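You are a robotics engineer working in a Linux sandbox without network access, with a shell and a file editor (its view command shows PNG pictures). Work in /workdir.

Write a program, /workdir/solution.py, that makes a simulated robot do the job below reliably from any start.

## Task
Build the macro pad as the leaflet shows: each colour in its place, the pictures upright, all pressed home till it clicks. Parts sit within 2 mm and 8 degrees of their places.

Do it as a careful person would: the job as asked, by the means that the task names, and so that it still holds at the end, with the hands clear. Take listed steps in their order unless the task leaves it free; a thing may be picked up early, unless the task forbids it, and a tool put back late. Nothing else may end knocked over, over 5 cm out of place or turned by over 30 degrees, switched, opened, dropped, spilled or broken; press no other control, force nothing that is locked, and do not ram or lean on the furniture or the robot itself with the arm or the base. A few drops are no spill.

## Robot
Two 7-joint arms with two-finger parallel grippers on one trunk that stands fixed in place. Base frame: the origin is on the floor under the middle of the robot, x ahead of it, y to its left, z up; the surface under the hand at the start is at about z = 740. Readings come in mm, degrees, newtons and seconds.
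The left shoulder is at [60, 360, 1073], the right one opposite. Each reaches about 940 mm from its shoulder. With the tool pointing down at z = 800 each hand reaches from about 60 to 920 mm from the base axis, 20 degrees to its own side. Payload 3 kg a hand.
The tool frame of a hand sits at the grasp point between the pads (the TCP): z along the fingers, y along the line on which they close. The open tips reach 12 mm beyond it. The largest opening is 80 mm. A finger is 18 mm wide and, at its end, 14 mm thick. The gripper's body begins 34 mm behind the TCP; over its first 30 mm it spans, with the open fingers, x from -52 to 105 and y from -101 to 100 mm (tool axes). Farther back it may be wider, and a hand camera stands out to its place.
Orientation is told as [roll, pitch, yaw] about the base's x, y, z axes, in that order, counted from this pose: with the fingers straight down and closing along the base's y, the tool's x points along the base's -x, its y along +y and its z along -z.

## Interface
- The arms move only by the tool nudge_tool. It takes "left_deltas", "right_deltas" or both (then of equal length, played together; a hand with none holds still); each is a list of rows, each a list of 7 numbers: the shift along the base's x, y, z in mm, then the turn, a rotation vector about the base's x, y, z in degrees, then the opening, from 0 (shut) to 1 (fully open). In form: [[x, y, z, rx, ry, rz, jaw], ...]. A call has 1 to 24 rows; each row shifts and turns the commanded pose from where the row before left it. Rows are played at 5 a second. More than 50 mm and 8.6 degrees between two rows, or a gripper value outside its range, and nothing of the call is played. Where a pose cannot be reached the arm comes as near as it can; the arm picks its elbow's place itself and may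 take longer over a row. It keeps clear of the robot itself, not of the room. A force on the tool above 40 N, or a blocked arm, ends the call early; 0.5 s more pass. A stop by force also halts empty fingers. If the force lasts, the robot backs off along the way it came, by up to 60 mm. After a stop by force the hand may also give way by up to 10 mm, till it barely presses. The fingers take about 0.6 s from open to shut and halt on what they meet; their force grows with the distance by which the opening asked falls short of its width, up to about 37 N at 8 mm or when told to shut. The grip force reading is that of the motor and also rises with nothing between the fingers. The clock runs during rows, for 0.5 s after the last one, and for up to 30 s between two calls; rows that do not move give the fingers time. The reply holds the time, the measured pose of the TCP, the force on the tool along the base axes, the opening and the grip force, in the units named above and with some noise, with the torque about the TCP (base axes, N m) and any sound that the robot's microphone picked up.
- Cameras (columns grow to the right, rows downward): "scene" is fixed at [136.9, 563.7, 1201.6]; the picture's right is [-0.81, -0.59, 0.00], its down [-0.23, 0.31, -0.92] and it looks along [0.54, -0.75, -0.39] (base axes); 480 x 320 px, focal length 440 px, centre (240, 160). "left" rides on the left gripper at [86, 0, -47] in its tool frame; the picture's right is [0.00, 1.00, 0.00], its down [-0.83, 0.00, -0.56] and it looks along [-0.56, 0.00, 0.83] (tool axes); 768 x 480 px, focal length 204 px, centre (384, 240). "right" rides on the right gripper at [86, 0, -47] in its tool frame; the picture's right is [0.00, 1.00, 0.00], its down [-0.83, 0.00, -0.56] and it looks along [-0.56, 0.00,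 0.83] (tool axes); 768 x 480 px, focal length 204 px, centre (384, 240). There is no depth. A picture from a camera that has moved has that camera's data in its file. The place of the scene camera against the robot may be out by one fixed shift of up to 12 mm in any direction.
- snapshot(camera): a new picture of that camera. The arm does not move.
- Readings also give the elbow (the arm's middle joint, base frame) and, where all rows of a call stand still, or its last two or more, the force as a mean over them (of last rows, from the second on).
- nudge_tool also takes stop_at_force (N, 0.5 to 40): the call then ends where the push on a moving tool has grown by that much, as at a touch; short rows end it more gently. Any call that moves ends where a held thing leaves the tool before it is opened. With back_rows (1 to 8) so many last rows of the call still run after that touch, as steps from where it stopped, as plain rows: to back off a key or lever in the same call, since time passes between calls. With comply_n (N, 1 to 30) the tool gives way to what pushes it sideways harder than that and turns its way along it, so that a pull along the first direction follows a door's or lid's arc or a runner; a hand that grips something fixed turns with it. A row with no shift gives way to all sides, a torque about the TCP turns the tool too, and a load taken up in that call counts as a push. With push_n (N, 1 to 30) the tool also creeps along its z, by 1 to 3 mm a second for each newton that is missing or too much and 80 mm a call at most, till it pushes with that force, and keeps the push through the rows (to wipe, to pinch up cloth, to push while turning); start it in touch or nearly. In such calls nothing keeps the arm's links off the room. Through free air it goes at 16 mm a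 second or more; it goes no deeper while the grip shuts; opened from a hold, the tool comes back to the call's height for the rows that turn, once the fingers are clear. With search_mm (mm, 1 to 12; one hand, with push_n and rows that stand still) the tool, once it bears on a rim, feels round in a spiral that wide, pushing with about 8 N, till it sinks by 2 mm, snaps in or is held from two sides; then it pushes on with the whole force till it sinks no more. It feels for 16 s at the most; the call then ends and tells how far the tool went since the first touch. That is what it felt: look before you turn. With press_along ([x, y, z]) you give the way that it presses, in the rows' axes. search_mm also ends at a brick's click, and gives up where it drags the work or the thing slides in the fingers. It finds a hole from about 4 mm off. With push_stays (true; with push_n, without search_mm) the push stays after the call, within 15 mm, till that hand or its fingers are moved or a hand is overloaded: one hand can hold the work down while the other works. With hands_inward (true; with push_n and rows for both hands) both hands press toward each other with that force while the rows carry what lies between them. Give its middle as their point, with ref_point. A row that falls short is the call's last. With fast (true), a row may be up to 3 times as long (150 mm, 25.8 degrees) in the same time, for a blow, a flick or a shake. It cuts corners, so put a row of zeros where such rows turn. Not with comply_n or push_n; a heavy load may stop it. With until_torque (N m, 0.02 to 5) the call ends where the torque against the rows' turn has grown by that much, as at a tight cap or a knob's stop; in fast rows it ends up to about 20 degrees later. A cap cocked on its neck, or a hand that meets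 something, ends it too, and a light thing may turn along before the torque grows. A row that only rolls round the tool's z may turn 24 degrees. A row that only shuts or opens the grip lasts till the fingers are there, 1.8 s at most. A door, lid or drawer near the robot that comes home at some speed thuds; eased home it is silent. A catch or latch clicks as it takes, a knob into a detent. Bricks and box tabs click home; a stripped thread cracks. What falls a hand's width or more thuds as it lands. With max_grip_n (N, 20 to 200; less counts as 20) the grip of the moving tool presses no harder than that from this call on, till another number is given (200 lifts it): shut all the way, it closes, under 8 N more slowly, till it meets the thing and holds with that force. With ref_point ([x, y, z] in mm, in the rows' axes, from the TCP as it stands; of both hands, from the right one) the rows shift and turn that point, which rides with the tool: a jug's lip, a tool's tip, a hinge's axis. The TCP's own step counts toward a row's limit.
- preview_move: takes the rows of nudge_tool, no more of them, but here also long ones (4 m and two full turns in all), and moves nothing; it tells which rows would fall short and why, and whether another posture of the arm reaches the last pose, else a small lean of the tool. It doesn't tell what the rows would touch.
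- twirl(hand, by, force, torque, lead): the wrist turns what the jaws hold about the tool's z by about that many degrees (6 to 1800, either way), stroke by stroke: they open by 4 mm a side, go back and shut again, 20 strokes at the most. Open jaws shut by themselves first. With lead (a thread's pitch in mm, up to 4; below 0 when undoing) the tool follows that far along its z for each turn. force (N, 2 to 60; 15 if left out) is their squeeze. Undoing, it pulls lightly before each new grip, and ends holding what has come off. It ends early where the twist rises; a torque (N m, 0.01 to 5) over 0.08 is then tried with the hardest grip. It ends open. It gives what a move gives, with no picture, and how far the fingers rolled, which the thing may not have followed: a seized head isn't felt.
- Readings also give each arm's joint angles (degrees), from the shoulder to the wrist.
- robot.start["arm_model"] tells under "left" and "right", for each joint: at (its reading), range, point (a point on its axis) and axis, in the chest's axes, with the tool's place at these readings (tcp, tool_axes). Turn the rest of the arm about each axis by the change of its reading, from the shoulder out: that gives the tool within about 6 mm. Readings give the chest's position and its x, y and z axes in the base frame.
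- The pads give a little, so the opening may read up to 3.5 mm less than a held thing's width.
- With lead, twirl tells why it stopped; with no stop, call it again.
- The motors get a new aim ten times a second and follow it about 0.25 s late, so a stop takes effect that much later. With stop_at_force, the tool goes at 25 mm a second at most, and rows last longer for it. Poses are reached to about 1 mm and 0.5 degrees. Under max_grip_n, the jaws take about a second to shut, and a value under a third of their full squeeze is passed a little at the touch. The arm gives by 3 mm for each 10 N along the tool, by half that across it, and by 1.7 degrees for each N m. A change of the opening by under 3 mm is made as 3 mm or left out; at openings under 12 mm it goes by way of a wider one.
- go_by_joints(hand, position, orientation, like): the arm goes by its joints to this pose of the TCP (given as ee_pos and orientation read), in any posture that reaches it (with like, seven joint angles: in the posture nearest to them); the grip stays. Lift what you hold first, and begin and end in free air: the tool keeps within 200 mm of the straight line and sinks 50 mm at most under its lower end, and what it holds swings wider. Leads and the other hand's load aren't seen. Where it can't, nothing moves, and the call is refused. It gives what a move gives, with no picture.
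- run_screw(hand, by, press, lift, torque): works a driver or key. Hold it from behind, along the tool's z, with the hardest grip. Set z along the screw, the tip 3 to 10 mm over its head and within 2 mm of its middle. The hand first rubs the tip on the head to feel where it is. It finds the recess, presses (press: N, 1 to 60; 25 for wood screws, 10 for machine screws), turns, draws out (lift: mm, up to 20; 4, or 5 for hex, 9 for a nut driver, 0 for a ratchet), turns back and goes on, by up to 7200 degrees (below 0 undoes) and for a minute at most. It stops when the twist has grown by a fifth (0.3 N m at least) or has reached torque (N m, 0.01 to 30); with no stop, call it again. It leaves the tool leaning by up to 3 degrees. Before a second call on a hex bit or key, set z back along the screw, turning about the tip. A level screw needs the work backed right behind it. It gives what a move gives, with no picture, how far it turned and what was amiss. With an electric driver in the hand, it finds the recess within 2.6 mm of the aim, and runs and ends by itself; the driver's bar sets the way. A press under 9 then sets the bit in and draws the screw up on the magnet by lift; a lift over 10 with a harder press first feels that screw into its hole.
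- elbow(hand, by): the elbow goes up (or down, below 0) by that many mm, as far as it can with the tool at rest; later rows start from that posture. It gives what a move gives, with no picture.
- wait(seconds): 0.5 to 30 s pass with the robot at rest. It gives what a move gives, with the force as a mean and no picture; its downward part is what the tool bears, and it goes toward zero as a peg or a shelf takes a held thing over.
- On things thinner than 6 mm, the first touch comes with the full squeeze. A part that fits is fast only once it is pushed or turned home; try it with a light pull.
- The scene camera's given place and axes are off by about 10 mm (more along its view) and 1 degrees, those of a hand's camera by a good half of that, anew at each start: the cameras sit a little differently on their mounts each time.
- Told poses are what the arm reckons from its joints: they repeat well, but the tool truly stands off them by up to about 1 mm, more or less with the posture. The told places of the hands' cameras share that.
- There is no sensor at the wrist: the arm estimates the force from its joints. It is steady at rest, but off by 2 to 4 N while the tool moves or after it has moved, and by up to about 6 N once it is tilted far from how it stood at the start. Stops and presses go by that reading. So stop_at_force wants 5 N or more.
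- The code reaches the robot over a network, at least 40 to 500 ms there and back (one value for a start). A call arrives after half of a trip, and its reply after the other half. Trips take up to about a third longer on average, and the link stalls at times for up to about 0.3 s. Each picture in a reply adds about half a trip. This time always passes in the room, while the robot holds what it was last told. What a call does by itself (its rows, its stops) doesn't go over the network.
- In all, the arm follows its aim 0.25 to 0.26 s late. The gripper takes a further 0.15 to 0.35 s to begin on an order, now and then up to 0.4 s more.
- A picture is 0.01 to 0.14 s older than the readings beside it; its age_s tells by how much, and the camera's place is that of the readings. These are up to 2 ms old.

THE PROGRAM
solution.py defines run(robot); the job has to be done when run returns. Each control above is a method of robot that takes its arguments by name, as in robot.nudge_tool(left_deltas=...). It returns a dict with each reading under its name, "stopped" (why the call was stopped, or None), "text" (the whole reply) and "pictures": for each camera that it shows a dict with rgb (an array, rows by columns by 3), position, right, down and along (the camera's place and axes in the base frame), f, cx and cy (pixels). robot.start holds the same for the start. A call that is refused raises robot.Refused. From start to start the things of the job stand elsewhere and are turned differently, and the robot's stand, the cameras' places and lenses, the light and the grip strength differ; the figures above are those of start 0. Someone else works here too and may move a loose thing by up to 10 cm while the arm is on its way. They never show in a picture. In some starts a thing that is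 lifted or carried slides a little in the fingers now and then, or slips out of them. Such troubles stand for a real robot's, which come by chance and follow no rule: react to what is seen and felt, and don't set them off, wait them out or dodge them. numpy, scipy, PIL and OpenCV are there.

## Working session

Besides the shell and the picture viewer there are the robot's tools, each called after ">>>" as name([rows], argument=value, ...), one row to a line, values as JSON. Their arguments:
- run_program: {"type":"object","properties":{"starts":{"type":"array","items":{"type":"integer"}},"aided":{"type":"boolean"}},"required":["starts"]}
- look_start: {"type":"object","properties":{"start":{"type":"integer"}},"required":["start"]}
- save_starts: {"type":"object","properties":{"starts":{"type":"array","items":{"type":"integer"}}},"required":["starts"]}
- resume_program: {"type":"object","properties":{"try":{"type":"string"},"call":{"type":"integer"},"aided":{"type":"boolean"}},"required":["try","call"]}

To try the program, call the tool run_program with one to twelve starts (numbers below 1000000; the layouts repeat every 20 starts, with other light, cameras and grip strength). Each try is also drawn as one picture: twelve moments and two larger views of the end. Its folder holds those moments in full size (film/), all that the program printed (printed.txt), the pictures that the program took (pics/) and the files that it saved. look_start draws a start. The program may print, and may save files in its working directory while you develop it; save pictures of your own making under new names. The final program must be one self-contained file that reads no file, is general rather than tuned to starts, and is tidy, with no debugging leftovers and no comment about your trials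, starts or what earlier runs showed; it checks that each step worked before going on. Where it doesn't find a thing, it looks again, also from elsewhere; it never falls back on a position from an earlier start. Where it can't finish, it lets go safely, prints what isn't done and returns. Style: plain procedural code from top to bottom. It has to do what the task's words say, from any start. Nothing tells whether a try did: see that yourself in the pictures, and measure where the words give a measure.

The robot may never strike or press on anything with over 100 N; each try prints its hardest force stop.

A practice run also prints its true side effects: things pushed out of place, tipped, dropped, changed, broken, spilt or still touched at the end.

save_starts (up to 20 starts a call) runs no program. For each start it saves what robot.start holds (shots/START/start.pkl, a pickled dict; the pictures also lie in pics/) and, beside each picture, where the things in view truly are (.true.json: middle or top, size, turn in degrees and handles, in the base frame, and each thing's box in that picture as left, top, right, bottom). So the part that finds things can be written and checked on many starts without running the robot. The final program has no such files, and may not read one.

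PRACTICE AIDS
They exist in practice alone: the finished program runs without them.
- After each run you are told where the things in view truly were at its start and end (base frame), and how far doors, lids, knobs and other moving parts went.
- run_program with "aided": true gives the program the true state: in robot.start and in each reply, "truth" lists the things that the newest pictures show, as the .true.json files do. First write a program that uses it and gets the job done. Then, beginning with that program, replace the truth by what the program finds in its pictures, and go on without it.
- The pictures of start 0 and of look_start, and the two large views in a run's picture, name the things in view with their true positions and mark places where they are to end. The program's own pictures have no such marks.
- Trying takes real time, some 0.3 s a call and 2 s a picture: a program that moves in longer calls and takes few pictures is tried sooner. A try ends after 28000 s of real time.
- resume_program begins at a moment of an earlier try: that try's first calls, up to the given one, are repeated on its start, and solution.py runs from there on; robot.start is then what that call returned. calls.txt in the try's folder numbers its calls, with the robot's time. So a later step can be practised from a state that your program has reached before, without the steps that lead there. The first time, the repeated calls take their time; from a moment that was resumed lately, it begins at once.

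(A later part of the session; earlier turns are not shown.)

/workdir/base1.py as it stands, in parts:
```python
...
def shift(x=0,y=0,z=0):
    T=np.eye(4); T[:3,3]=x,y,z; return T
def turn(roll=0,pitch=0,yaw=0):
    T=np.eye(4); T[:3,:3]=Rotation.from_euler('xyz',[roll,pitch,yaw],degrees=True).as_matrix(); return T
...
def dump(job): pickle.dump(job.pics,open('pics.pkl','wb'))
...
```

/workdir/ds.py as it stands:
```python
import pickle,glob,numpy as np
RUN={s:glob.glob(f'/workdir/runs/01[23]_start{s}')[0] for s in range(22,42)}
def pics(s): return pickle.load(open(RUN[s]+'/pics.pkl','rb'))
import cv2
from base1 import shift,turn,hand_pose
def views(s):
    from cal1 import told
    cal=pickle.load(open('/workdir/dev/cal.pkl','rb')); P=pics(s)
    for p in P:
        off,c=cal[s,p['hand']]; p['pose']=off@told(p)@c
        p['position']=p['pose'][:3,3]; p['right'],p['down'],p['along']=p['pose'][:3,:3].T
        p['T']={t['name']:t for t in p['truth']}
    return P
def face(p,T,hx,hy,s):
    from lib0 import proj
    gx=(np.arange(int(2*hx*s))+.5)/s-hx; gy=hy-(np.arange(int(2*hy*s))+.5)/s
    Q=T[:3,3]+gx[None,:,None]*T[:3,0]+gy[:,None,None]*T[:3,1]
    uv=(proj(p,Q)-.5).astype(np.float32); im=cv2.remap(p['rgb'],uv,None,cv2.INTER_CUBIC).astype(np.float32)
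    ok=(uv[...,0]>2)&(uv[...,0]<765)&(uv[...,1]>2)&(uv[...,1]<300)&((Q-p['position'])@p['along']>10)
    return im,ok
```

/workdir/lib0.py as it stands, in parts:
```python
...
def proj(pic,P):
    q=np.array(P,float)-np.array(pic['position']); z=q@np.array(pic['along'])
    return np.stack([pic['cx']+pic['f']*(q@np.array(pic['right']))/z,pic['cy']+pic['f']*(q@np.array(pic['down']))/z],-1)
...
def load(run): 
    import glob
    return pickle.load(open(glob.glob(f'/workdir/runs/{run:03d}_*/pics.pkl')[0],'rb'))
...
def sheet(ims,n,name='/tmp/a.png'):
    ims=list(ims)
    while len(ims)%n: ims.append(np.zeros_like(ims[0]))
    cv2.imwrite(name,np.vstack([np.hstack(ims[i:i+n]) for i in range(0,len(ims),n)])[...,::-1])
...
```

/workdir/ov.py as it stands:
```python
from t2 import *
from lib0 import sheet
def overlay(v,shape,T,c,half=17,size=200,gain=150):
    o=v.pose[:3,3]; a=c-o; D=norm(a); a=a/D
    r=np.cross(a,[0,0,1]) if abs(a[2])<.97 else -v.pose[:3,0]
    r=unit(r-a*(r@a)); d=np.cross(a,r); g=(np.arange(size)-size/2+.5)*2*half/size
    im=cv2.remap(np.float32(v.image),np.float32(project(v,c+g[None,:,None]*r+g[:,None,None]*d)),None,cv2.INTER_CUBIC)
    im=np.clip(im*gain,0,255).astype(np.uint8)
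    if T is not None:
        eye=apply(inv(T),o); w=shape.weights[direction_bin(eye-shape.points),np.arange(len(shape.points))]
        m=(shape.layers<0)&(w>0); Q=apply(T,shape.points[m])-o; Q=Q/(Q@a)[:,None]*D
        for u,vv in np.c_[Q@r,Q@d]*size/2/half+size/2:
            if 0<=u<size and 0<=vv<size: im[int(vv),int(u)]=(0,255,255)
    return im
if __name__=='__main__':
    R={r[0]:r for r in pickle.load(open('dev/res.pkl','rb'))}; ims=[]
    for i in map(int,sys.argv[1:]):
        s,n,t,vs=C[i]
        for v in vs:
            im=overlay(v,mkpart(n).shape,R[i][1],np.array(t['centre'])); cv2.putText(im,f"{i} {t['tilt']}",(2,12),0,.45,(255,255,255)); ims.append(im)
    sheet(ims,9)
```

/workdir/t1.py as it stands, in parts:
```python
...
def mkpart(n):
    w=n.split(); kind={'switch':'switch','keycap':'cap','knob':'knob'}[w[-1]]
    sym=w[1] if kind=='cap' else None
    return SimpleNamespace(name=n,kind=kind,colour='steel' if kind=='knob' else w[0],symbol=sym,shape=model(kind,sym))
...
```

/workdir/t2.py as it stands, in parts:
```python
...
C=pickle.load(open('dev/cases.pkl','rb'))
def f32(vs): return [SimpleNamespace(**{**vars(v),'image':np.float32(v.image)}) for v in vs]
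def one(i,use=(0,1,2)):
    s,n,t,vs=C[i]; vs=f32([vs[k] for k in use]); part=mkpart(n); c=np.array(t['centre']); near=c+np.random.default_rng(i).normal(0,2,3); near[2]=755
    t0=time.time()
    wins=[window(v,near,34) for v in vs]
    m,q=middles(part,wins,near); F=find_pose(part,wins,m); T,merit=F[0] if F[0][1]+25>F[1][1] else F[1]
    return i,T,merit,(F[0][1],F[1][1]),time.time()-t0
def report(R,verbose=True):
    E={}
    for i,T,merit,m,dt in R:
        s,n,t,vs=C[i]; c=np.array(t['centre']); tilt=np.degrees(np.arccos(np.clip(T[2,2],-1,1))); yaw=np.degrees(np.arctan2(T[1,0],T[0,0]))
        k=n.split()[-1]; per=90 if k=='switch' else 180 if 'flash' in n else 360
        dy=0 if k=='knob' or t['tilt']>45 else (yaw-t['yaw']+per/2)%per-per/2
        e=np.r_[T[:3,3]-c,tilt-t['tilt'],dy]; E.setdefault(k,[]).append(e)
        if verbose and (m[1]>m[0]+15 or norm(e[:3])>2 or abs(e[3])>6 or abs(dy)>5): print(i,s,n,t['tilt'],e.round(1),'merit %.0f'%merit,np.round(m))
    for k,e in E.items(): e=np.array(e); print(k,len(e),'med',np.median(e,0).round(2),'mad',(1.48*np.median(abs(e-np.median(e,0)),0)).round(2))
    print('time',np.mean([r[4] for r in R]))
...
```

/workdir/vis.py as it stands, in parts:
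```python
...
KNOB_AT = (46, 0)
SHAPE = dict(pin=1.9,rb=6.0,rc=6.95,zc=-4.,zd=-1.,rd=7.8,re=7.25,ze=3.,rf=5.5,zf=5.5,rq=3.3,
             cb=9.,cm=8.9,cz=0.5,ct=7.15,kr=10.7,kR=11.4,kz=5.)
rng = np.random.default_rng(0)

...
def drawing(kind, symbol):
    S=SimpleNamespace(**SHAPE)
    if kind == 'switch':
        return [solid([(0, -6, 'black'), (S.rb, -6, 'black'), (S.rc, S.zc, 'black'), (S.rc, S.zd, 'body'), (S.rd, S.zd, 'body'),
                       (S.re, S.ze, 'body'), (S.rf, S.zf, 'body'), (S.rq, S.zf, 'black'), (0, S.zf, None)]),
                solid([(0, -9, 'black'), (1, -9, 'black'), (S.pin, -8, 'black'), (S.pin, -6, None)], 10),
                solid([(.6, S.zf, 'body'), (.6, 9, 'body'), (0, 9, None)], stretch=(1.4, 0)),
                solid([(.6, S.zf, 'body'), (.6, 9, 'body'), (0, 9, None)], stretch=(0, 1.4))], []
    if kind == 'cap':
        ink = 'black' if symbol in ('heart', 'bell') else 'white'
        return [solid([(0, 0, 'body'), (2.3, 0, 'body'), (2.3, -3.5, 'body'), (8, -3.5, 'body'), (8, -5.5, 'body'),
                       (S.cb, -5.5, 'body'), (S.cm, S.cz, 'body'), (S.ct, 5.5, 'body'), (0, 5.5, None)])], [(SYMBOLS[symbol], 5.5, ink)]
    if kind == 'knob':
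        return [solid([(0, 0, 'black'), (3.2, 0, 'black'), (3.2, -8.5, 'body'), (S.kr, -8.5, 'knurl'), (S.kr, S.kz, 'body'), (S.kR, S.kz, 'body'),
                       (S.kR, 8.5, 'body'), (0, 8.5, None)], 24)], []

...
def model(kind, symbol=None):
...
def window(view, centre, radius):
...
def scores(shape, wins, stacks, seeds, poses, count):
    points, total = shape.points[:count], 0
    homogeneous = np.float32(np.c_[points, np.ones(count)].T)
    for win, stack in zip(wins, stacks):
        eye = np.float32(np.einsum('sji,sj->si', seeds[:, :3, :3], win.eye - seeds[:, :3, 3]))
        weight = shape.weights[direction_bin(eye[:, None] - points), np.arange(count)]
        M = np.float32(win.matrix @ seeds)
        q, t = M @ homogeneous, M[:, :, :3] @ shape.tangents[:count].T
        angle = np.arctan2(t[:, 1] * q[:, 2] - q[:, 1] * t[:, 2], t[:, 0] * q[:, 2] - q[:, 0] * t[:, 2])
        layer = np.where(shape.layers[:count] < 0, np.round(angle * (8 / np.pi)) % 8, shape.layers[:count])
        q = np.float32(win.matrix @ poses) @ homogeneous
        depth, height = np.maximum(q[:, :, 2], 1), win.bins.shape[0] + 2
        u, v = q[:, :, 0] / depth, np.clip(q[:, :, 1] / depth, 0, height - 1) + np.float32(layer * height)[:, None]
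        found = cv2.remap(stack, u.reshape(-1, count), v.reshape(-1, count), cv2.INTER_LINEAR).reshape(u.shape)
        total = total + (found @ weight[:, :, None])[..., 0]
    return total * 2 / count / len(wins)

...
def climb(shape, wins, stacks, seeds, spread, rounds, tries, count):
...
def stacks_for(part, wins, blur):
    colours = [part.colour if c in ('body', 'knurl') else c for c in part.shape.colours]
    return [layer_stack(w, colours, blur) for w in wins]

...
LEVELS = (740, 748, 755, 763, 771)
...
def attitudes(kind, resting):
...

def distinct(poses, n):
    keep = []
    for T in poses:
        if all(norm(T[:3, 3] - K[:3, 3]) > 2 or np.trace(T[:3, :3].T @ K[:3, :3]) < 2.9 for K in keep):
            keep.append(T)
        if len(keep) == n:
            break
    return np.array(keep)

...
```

View /tmp/a.png

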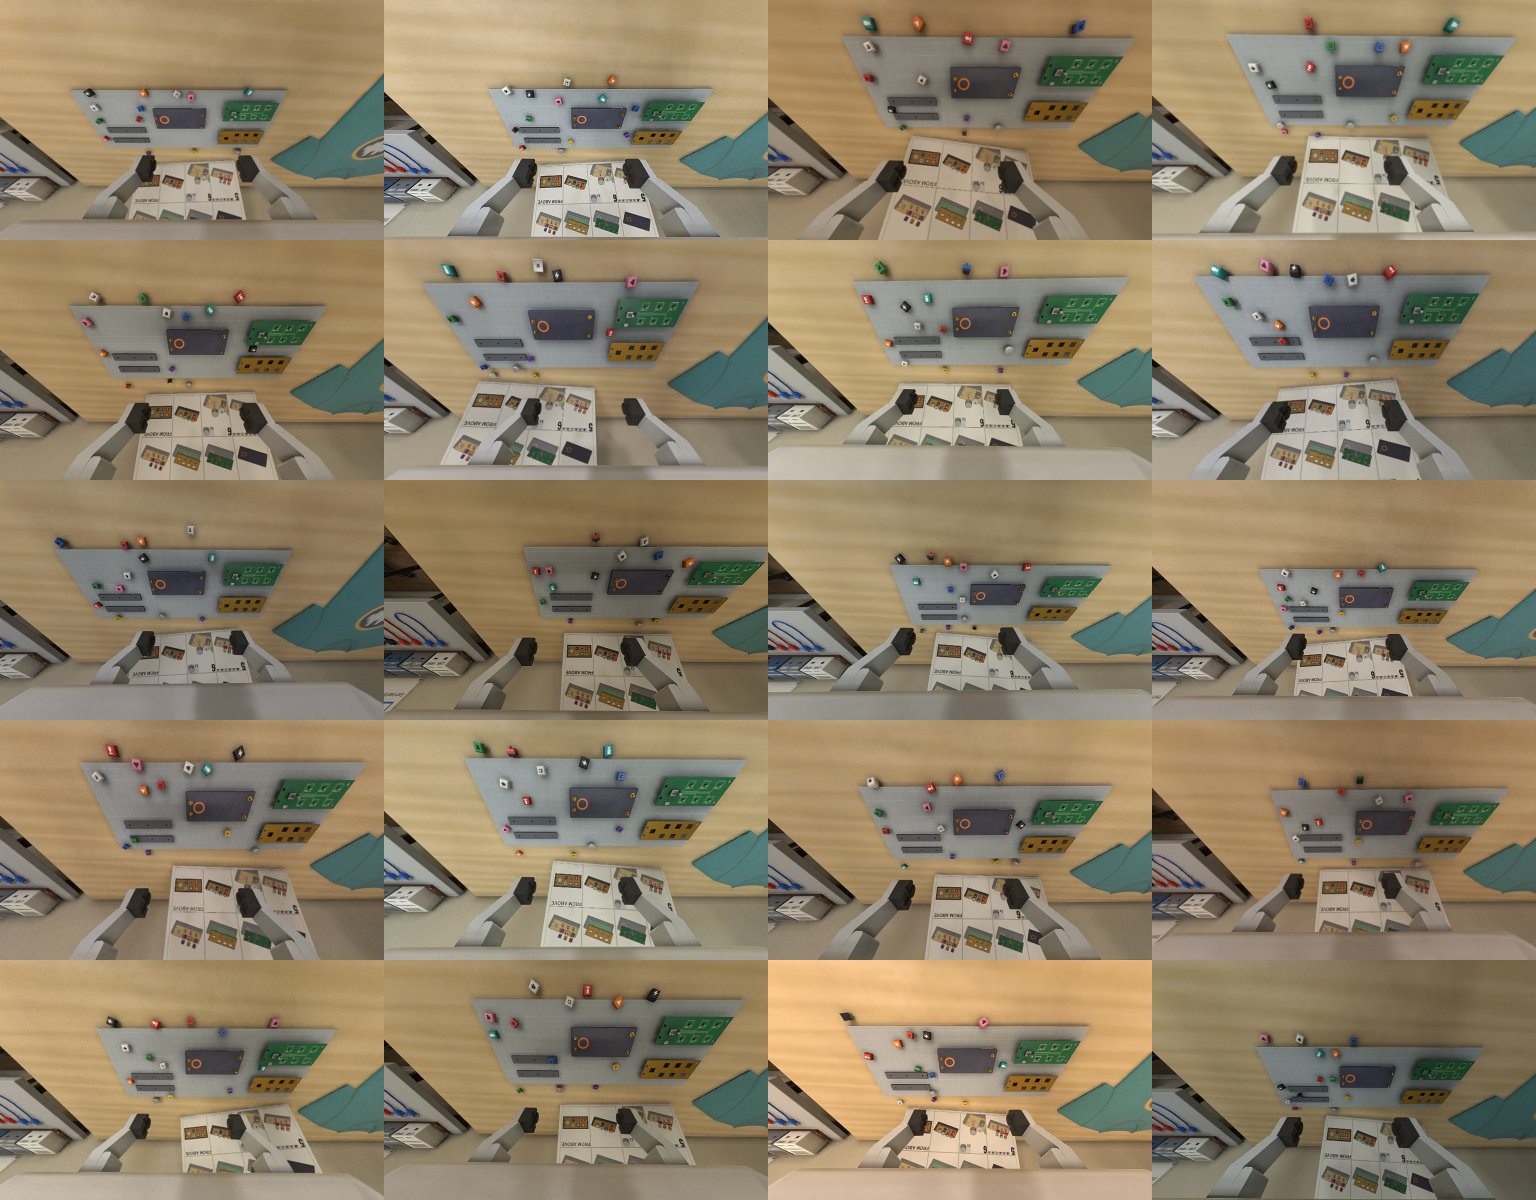

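```bash
cd /workdir && cat > t5.py <<'E'
from ds import *
import json,glob
from lib0 import *
for s in range(20):
    for f in glob.glob(f'shots/{s}/pics/*.true.json'):
        for t in json.load(open(f))['things']:
            if 'leaf' in t['name']: print(s,f[-20:],{k:v for k,v in t.items() if k not in('name','box')}); break
        else: continue
        break
E
python3 t5.py; ls shots/0/pics
```

```text
000_left.json
000_left.png
000_left.true.json
000_right.json
000_right.png
000_right.true.json
000_scene.json
000_scene.png
000_scene.true.json
```

```bash
cd /workdir && cat > t5.py <<'E'
from ds import *
from lib0 import *
L={}
for s in range(22,42):
    for p in pics(s):
        for t in p['truth']:
            if 'leaf' in t['name']: L[s]=t
    t=L.get(s)
    print(s,t and {k:v for k,v in t.items() if k not in('name','box')})
pickle.dump(L,open('dev/leaf.pkl','wb'))
ims=[cv2.imread(f'shots/{s}/pics/000_scene.png')[...,::-1][40:240,0:300] for s in range(20)]
sheet(ims,5)
E
python3 t5.py
```

```text
22 None
23 None
24 None
25 None
26 None
27 {'centre': [892.0, -196.0, 873.0], 'size': [420.0, 193.0, 265.0], 'yaw': -95.0, 'tilt': 0, 'foot_top_z': [740.0, 1005.0]}
28 {'centre': [901.0, -63.0, 873.0], 'size': [420.0, 193.0, 265.0], 'yaw': -91.0, 'tilt': 0, 'foot_top_z': [740.0, 1005.0]}
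29 None
30 None
31 None
32 None
33 None
34 None
35 None
36 None
37 None
38 None
39 None
40 None
41 None
```

View /tmp/a.png

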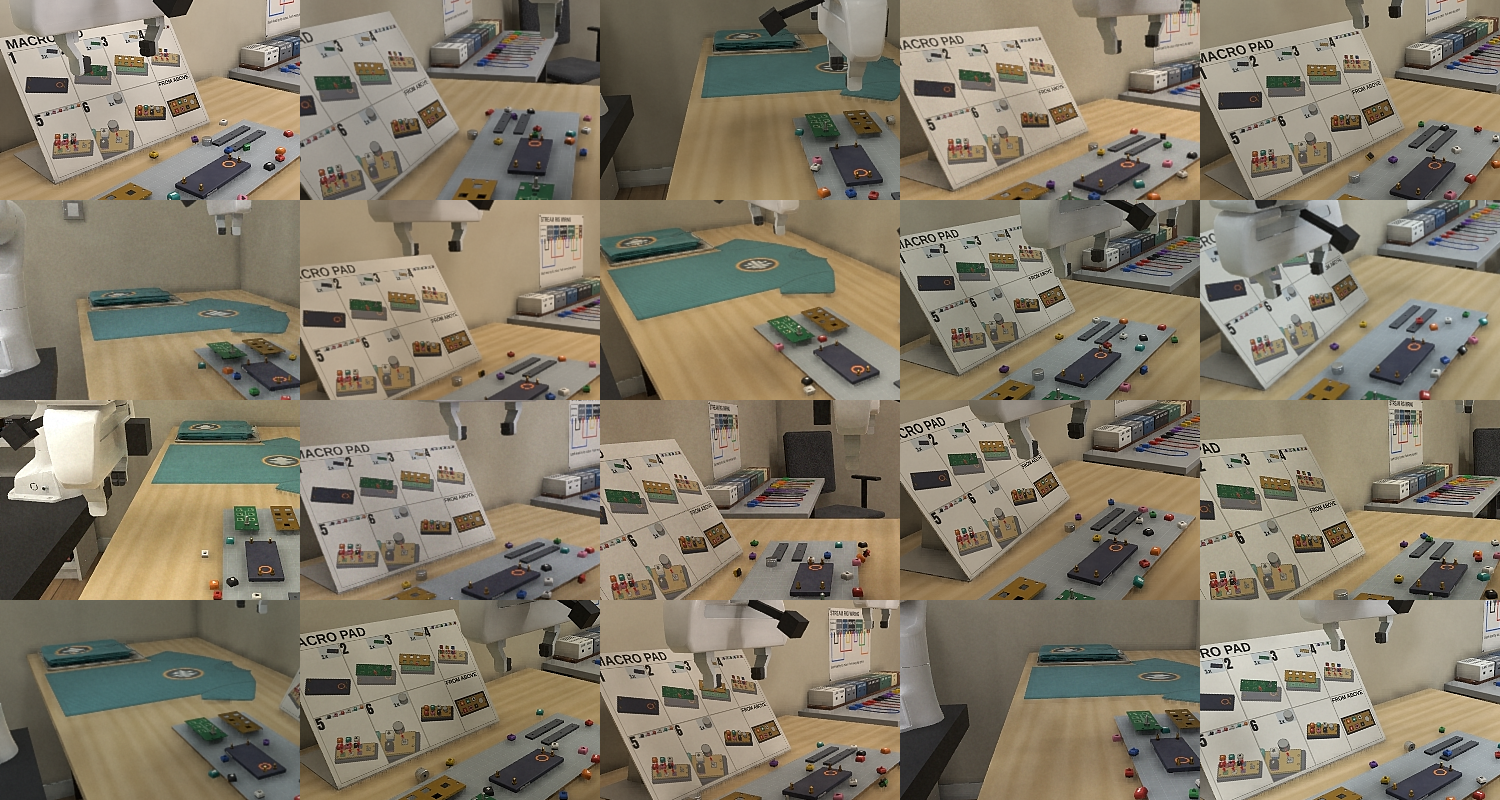

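```bash
cd /workdir && cat > t6.py <<'E'
from ds import *
from lib0 import *
def plane(x,y,yaw): return shift(x,y,740)@turn(yaw=yaw)@turn(roll=60)@shift(0,150,0)
def rect(p,T,hx=300,hy=170,s=1.5):
    gx=(np.arange(int(2*hx*s))+.5)/s-hx; gy=hy-(np.arange(int(2*hy*s))+.5)/s
    Q=T[:3,3]+gx[None,:,None]*T[:3,0]+gy[:,None,None]*T[:3,1]
    uv=(proj(p,Q)-.5).astype(np.float32); uv[(Q-p['position'])@p['along']<10]=-5
    return cv2.remap(p['rgb'],uv,None,cv2.INTER_CUBIC)
sift=cv2.SIFT_create(contrastThreshold=.01)
import json
def startpics(s):
    d=pickle.load(open(f'shots/{s%20}/start.pkl','rb')); return [d['pictures'][h] for h in('left','right')]
P=views(28); T=plane(805,-63,-91)
R=[rect(p,T) for p in P if p['tag'] in('over','cal')]+[rect(p,T) for p in startpics(28)]
sheet([cv2.resize(r,None,fx=.33,fy=.33) for r in R],5)
E
python3 t6.py
```

```text
(no output)
```

View /tmp/a.png

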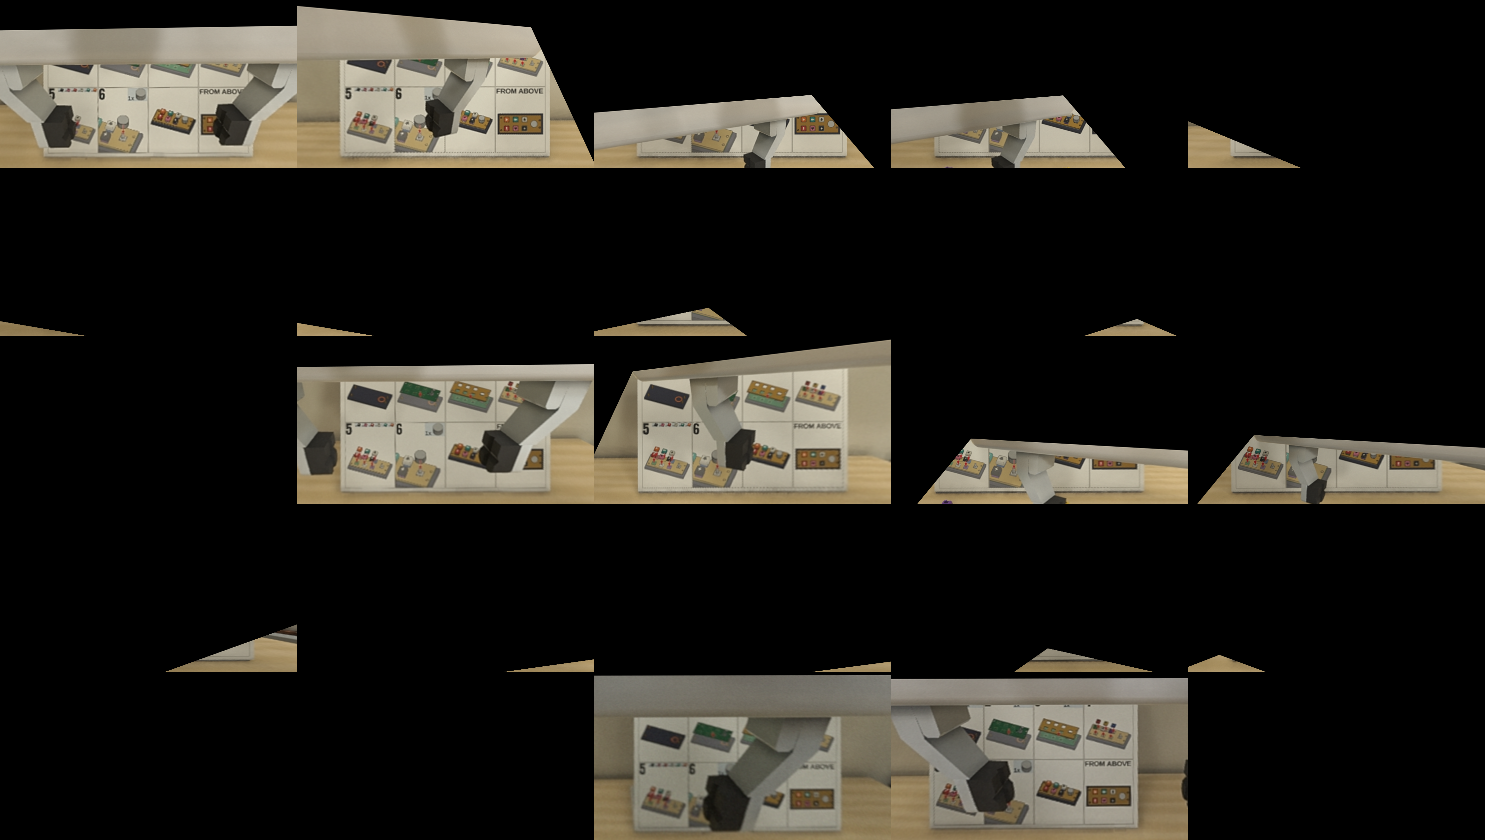

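```bash
cd /workdir && cat >> t6.py <<'E'
R=[r for r in R]
ref=R[1].copy(); ref2=R[-1]
def feats(im): return sift.detectAndCompute(cv2.cvtColor(im,cv2.COLOR_RGB2GRAY),None)
def align(im,ref,fr):
    k,d=feats(im)
    if d is None or len(k)<8: return None
    m=[a for a,b in cv2.BFMatcher().knnMatch(d,fr[1],k=2) if a.distance<.8*b.distance]
    if len(m)<10: return None
    H,inl=cv2.findHomography(np.float32([k[a.queryIdx].pt for a in m]),np.float32([fr[0][a.trainIdx].pt for a in m]),cv2.RANSAC,3)
    if H is None or inl.sum()<12: return None
    return cv2.warpPerspective(im,H,ref.shape[1::-1],flags=cv2.INTER_CUBIC)
ref=R[17].copy(); a=align(ref2,ref,feats(ref)); ref[:,470:]=a[:,470:]; ref[:,:140]=0; ref[:,760:]=0; ref[:90]=0
cv2.imwrite('/tmp/b.png',ref[...,::-1]); fr=feats(ref)
boxes=[(620,120,750,230),(610,330,760,420),(150,310,300,440)]
out=[]
for s in range(22,42):
    P=views(s); b=P[0]['T']['macro pad base']['centre']; T=plane(b[0]+220,b[1]-60,-90)
    A=[align(rect(p,T,400),ref,fr) for p in [p for p in P if p['tag'] in('over','cal')]+startpics(s)]
    A=[a for a in A if a is not None]
    row=[]
    for x0,y0,x1,y1 in boxes:
        c=max((a[y0:y1,x0:x1] for a in A),key=lambda c:cv2.matchTemplate(c,ref[y0:y1,x0:x1],cv2.TM_CCOEFF_NORMED)[0,0])
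        c=np.clip(c*(225/np.percentile(c,90,axis=(0,1))),0,255).astype(np.uint8)
        row.append(cv2.resize(c,(200,150),interpolation=cv2.INTER_CUBIC))
    out+=row[:2]
sheet(out,8)
E
python3 t6.py
```

```text
Traceback (most recent call last):
  File "/workdir/t6.py", line 27, in <module>
    ref=R[17].copy(); a=align(ref2,ref,feats(ref)); ref[:,470:]=a[:,470:]; ref[:,:140]=0; ref[:,760:]=0; ref[:90]=0
                        ~~~~~^^^^^^^^^^^^^^^^^^^^^
  File "/workdir/t6.py", line 22, in align
    m=[a for a,b in cv2.BFMatcher().knnMatch(d,fr[1],k=2) if a.distance<.8*b.distance]
                    ~~~~~~~~~~~~~~~~~~~~~~~~^^^^^^^^^^^^^
cv2.error: OpenCV(4.12.0) /io/opencv/modules/features2d/src/matchers.cpp:761: error: (-215:Assertion failed) _queryDescriptors.type() == trainDescType in function 'knnMatchImpl'
```

View /tmp/a.png

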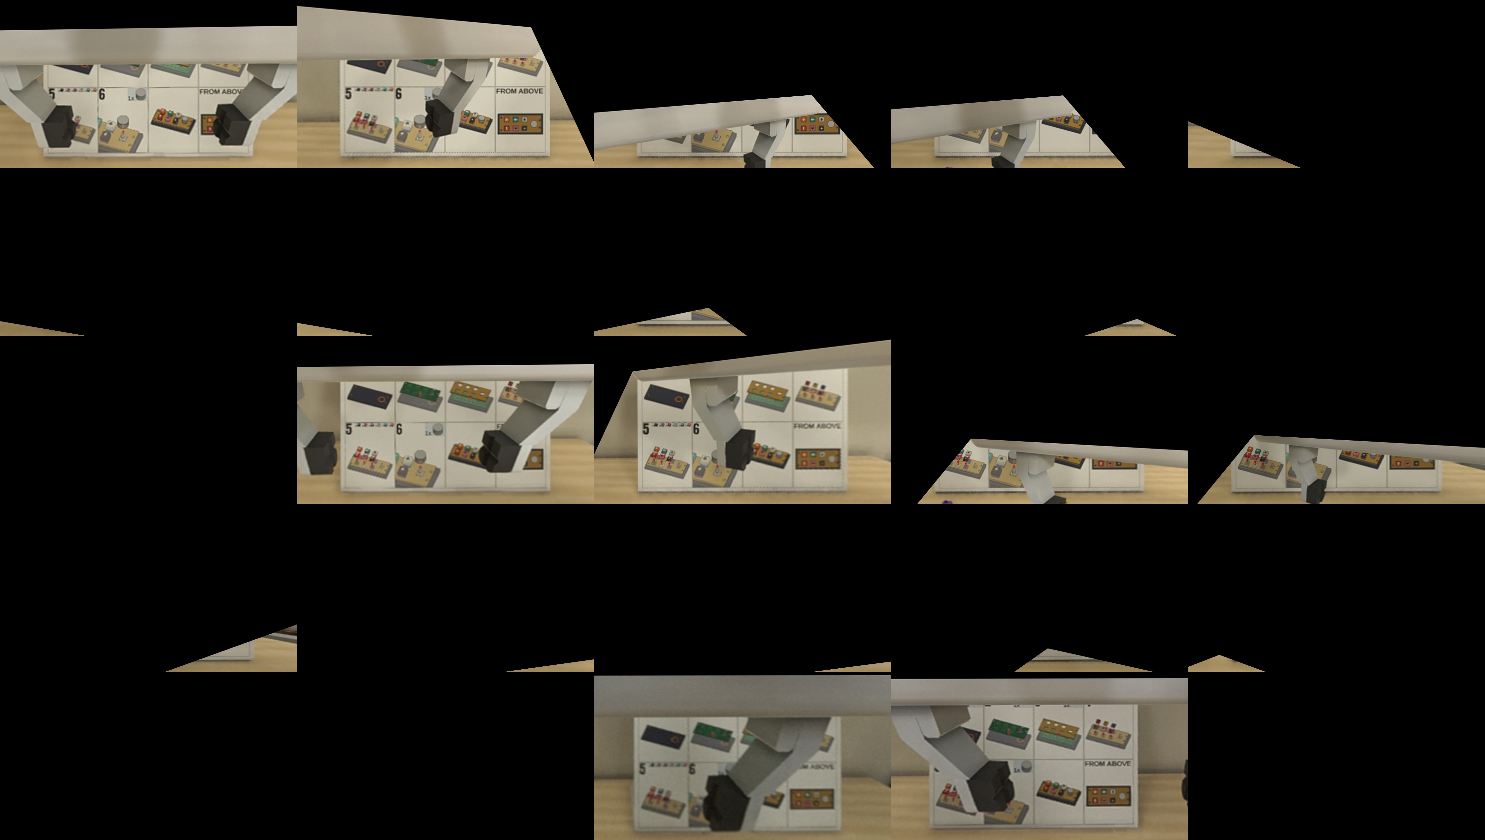

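```bash
cd /workdir && sed -i 's/ref=R\[17\]/ref=R[12]/' t6.py && python3 t6.py && echo ok
```

```text
ok
```

View /tmp/a.png

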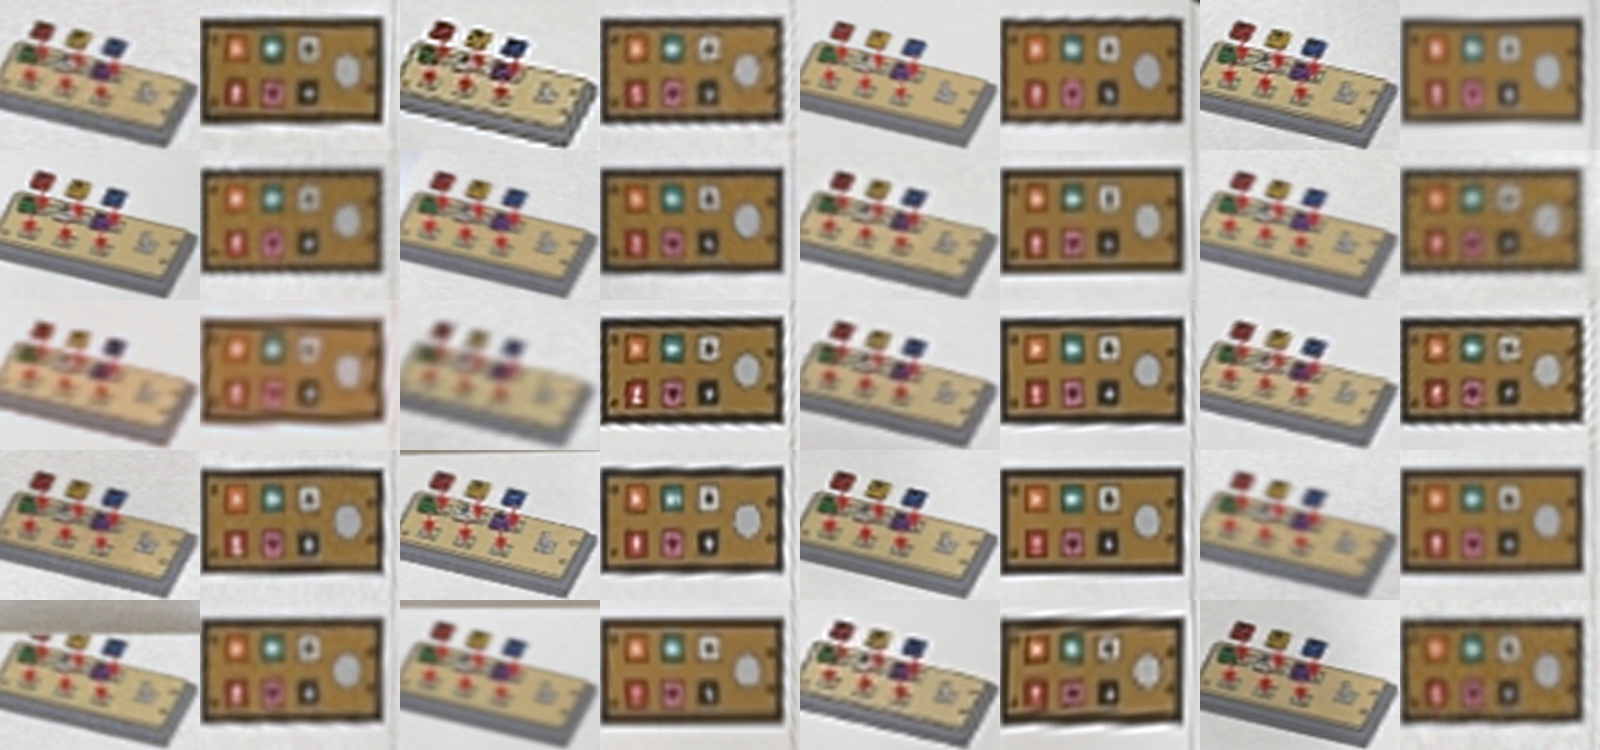

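```bash
cd /workdir && python3 - <<'E'
s=open('vis.py').read()
i=s.index('def distinct')
s=s[:i]+'''def tilt_of(T):
    return np.degrees(np.arccos(np.clip(T[..., 2, 2], -1, 1)))

def leaders(poses, n):
    keep = {}
    for T, band in zip(poses, np.digitize(tilt_of(poses), (15, 52, 86, 105, 132))):
        rivals = keep.setdefault(band, [])
        if len(rivals) < n and all(norm(T[:3, 3] - K[:3, 3]) > 2 or np.trace(T[:3, :3].T @ K[:3, :3]) < 2.94 for K in rivals):
            rivals.append(T)
    return np.concatenate(list(keep.values()))

def find_pose(part, wins, centres):
    shape, found = part.shape, []
    coarse, medium, fine = (stacks_for(part, wins, blur) for blur in (1, .4, 0))
    for resting in (True, False):
        seeds = attitudes(part.kind, resting)
        heights = np.add.outer(LEVELS, -(seeds[:, 2, :3] @ shape.corners.T).min(1))
        seeds = np.tile(seeds, (len(LEVELS), 1, 1))
        seeds[:, :3, 3] = centres[np.int32(heights.ravel() - 739.5)]
        free = np.array([1, 1, 1, not resting, not resting, 1]) * [1, 1, 1, 5, 5, 5]
        seeds, _ = climb(shape, wins, coarse, seeds, free, 0, 4, 160)
        seeds, _ = climb(shape, wins, coarse, leaders(seeds, 24), free * 1.5, 4, 16, 300)
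        seeds, _ = climb(shape, wins, medium, leaders(seeds, 5), free * .8, 6, 24, 500)
        seeds = leaders(seeds, 1)
        if part.kind == 'cap':
            seeds = np.concatenate([seeds @ turn(yaw=a) for a in (0, 90, 180, 270)])
        seeds, _ = climb(shape, wins, fine, seeds, free * .5, 5, 32, 800)
        seeds, merit = climb(shape, wins, fine, seeds[:3], free * .25, 10, 48, 1600)
        found.append((seeds[0], merit[0]))
    return found
'''
open('vis.py','w').write(s)
s=open('t2.py').read().replace('F[0][1]+25','F[0][1]+40').replace('m[1]>m[0]+15 or ','')
open('t2.py','w').write(s)
E
python3 t2.py
```

```text
models 2.2235465049743652
52 26 volume knob 0 [ -0.5  -0.4  -0.8 180.    0. ] merit 472 [472. 484.]
129 32 volume knob 0 [-0.6  0.8 -1.7  0.   0. ] merit 468 [468. 478.]
193 36 volume knob 85 [-10.7  -1.4  -5.7 -18.6   0. ] merit 415 [358. 415.]
232 39 black flash keycap 29 [-0.3  0.4 -2.   2.5 -0.1] merit 335 [190. 335.]
236 40 volume knob 0 [ -0.3   0.3  -0.3 180.    0. ] merit 421 [421. 420.]
250 41 volume knob 0 [-1.5 -0.3 -1.3  0.   0. ] merit 505 [505. 515.]
switch 119 med [-0.03  0.22 -0.54  0.   -0.08] mad [0.35 0.42 0.42 0.   0.42]
keycap 120 med [-0.06  0.14  0.02  0.   -0.06] mad [0.4  0.51 0.44 0.   0.5 ]
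knob 20 med [-0.34  0.12 -1.05  0.    0.  ] mad [0.34 0.53 0.8  0.   0.  ]
time 0.9852828813795877
```

```bash
cd /workdir && python3 - <<'E'
from ov import *
R={r[0]:r for r in pickle.load(open('dev/res.pkl','rb'))}
ks=[i for i,c in enumerate(C) if 'knob' in c[1]]
sel=[52,236,129]+[i for i in ks if C[i][2]['tilt']>40]
ims=[]
for i in sel:
    s,n,t,vs=C[i]
    for T in (None,R[i][1]):
      for v in vs:
        im=overlay(v,mkpart(n).shape,T,np.array(t['centre']),half=19,size=230,gain=140); cv2.putText(im,f"{i} {t['tilt']}",(2,12),0,.45,(255,255,255)); ims.append(im)
sheet(ims,6)
print([C[i][2] for i in sel])
E
```

```text
[{'name': 'volume knob', 'centre': [796.0, -53.0, 748.0], 'size': [23.0, 23.0, 17.0], 'yaw': 143.0, 'tilt': 0, 'foot_top_z': [740.0, 757.0]}, {'name': 'volume knob', 'centre': [742.0, -139.0, 756.0], 'size': [23.0, 23.0, 17.0], 'yaw': -19.0, 'tilt': 0, 'foot_top_z': [748.0, 765.0]}, {'name': 'volume knob', 'centre': [776.0, -20.0, 756.0], 'size': [23.0, 23.0, 17.0], 'yaw': -148.0, 'tilt': 0, 'foot_top_z': [748.0, 765.0]}, {'name': 'volume knob', 'centre': [831.0, 133.0, 751.0], 'size': [23.0, 23.0, 17.0], 'yaw': 94.0, 'tilt': 85, 'foot_top_z': [735.0, 767.0]}, {'name': 'volume knob', 'centre': [784.0, 158.0, 751.0], 'size': [23.0, 23.0, 17.0], 'yaw': 99.0, 'tilt': 85, 'foot_top_z': [735.0, 767.0]}, {'name': 'volume knob', 'centre': [731.0, -98.0, 751.0], 'size': [23.0, 23.0, 17.0], 'yaw': -95.0, 'tilt': 85, 'foot_top_z': [735.0, 767.0]}]
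```

View /tmp/a.png

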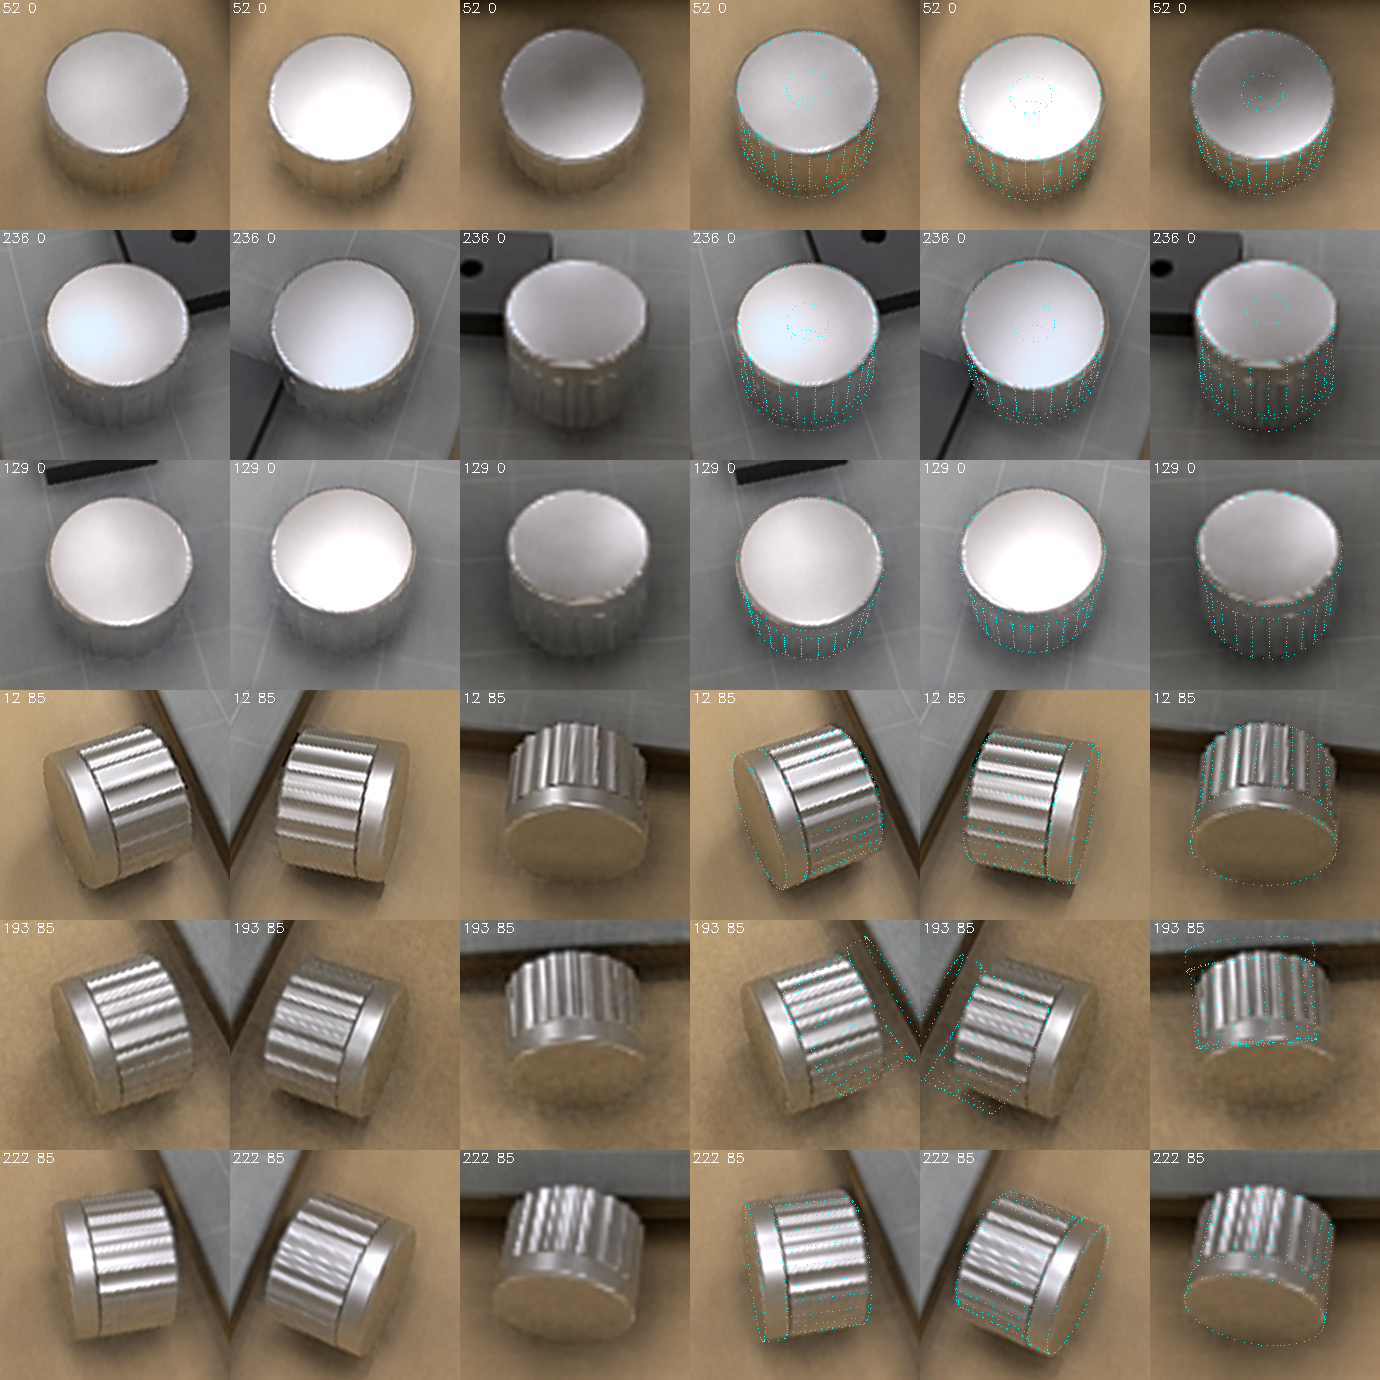

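```bash
cd /workdir && python3 - <<'E'
s=open('vis.py').read()
s=s.replace("kr=10.7,kR=11.4,kz=5.)","kr=10.7,kR=11.2,kz=4.6,kt=11.0,kb=8.2)")
s=s.replace("""(S.kR, 8.5, 'body'), (0, 8.5, None)]""","""(S.kt, 8.5, 'body'), (0, 8.5, None)]""")
s=s.replace("""    return total * 2 / count / len(wins)""","""    sunk = 739 - poses[..., 2, 3] - (poses[..., 2, :3] @ shape.corners.T).min(-1)
    return total * 2 / count / len(wins) - 30 * sunk.clip(0)""")
open('vis.py','w').write(s)
E
cat > t7.py <<'E'
from t2 import *
R={r[0]:r for r in pickle.load(open('dev/res.pkl','rb'))}
def job_(kind):
    keys={'switch':['rb','rc','zc','zd','rd','re','ze','rf','zf','rq'],'keycap':['cb','cm','cz','ct'],'knob':['kr','kR','kz','kt']}[kind]
    I=[i for i,c in enumerate(C) if c[1].endswith(kind) and i not in(52,236,193) and (c[2]['tilt']==0 or kind!='keycap')]
    if kind=='switch': I=[i for i in I if C[i][2]['tilt']>0]+[i for i in I if C[i][2]['tilt']==0][::4]
    if kind=='keycap': I=[i for i in I if 'play' in C[i][1] or 'heart' in C[i][1]]
    D=[]
    for i in I:
        s,n,t,vs=C[i]; part=mkpart(n); wins=[window(v,np.array(t['centre']),30) for v in f32(vs)]
        st=stacks_for(part,wins,0)
        for a,w in zip(st,wins): a[8*(w.bins.shape[0]+2):]*=.15
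        T=R[i][1].copy()
        if t['tilt']==0 and t['foot_top_z'][0] in(740,748): T[2,3]=t['foot_top_z'][0]+{'switch':9,'keycap':5.5,'knob':8.5}[kind]; fz=0
        else: fz=1
        D.append([part,wins,st,T,fz])
    def ev(keep=False):
        model.cache_clear(); tot=0
        for d in D:
            part,wins,st,T,fz=d; vis.rng=np.random.default_rng(1)
            X,m=climb(model(part.kind,part.symbol),wins,st,T[None],np.array([.2,.2,.2*fz,0,0,.5]),4,24,1600); tot+=m[0]
            if keep: d[3]=X[0]
        return tot/len(D)
    ev(True); best=ev(True)
    for step in(.4,.2,.15):
        for k in keys:
            for sg in(1,-1):
                moved=False
                while True:
                    SHAPE[k]+=sg*step; v=ev()
                    if v>best: best=v; moved=True
                    else: SHAPE[k]-=sg*step; break
                if moved: break
        best=ev(True); print(kind,round(best,1),{k:round(SHAPE[k],2) for k in keys},flush=True)
from multiprocessing import Pool
with Pool(2) as p: p.map(job_,['switch','knob','keycap'],1)
E
time python3 t7.py
```

```text
knob 437.1 {'kr': 11.5, 'kR': 11.2, 'kz': 7.8, 'kt': 11.0}
knob 468.8 {'kr': 11.3, 'kR': 10.8, 'kz': 7.8, 'kt': 10.8}
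switch 343.0 {'rb': 6.0, 'rc': 6.95, 'zc': -3.6, 'zd': -1.0, 'rd': 7.8, 're': 7.25, 'ze': 3.0, 'rf': 5.5, 'zf': 5.5, 'rq': 3.3}
knob 505.2 {'kr': 11.0, 'kR': 10.65, 'kz': 7.8, 'kt': 10.5}
keycap 332.1 {'cb': 9.0, 'cm': 8.9, 'cz': 0.9, 'ct': 6.75}
switch 345.0 {'rb': 6.0, 'rc': 6.95, 'zc': -3.6, 'zd': -1.0, 'rd': 7.8, 're': 7.25, 'ze': 3.0, 'rf': 5.7, 'zf': 5.5, 'rq': 3.3}
keycap 334.7 {'cb': 8.8, 'cm': 8.9, 'cz': 0.9, 'ct': 6.75}
keycap 336.8 {'cb': 8.8, 'cm': 8.75, 'cz': 0.9, 'ct': 7.05}
switch 348.2 {'rb': 6.0, 'rc': 6.95, 'zc': -3.6, 'zd': -1.15, 'rd': 7.65, 're': 7.25, 'ze': 3.3, 'rf': 5.7, 'zf': 5.5, 'rq': 3.3}
real	1m4.150s
user	1m39.296s
sys	0m7.607s
```

```bash
cd /workdir && python3 - <<'E'
import re
s=open('vis.py').read()
i=s.index('SHAPE = dict'); j=s.index('rng = np')
s=s[:i]+"SHAPE = dict(pin=1.9,rb=6.0,rc=6.95,zc=-3.6,zd=-1.1,rd=7.7,re=7.25,ze=3.2,rf=5.7,zf=5.5,rq=3.3,cb=8.9,cm=8.8,cz=0.9,ct=7.0,kr=10.7,kR=11.0,kz=4.6,kt=10.6)\n"+s[j:]
open('vis.py','w').write(s)
E
python3 t2.py 01; cp dev/res.pkl dev/res2.pkl; python3 t2.py
```

```text
models 3.767493486404419
12 22 volume knob 85 [-3.9  3.1  6.4 24.7  0. ] merit 572 [489. 572.]
88 28 volume knob 0 [ 0.3 -3.5  0.4 25.2  0. ] merit 490 [421. 490.]
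222 39 volume knob 85 [-3.7 -4.   7.6 21.3  0. ] merit 532 [475. 532.]
switch 119 med [-0.03  0.24 -0.57  0.   -0.08] mad [0.34 0.45 0.49 0.   0.4 ]
keycap 120 med [-0.03  0.16  0.16  0.   -0.15] mad [0.39 0.51 0.4  0.   0.52]
knob 20 med [-0.26  0.16  0.12  0.    0.  ] mad [0.46 0.74 0.34 0.   0.  ]
time 1.116157933091565
models 3.3653762340545654
37 24 volume knob 0 [ 0.8  0.   1.1 11.4  0. ] merit 525 [483. 525.]
39 25 volume knob 0 [ 0.5 -0.9  1.1 12.1  0. ] merit 502 [448. 502.]
88 28 volume knob 0 [ 1.5 -1.1  1.8 12.2  0. ] merit 480 [414. 480.]
101 29 volume knob 0 [1.1 0.5 1.9 9.6 0. ] merit 430 [387. 430.]
105 30 volume knob 0 [ 1.1  0.6  1.9 13.1  0. ] merit 542 [495. 542.]
switch 119 med [-0.02  0.23 -0.62  0.   -0.05] mad [0.37 0.42 0.49 0.   0.44]
keycap 120 med [-0.06  0.17  0.12  0.   -0.24] mad [0.38 0.51 0.42 0.   0.49]
knob 20 med [-0.09  0.04  0.16  0.    0.  ] mad [0.61 0.46 0.32 0.   0.  ]
time 1.5049975166909944
```

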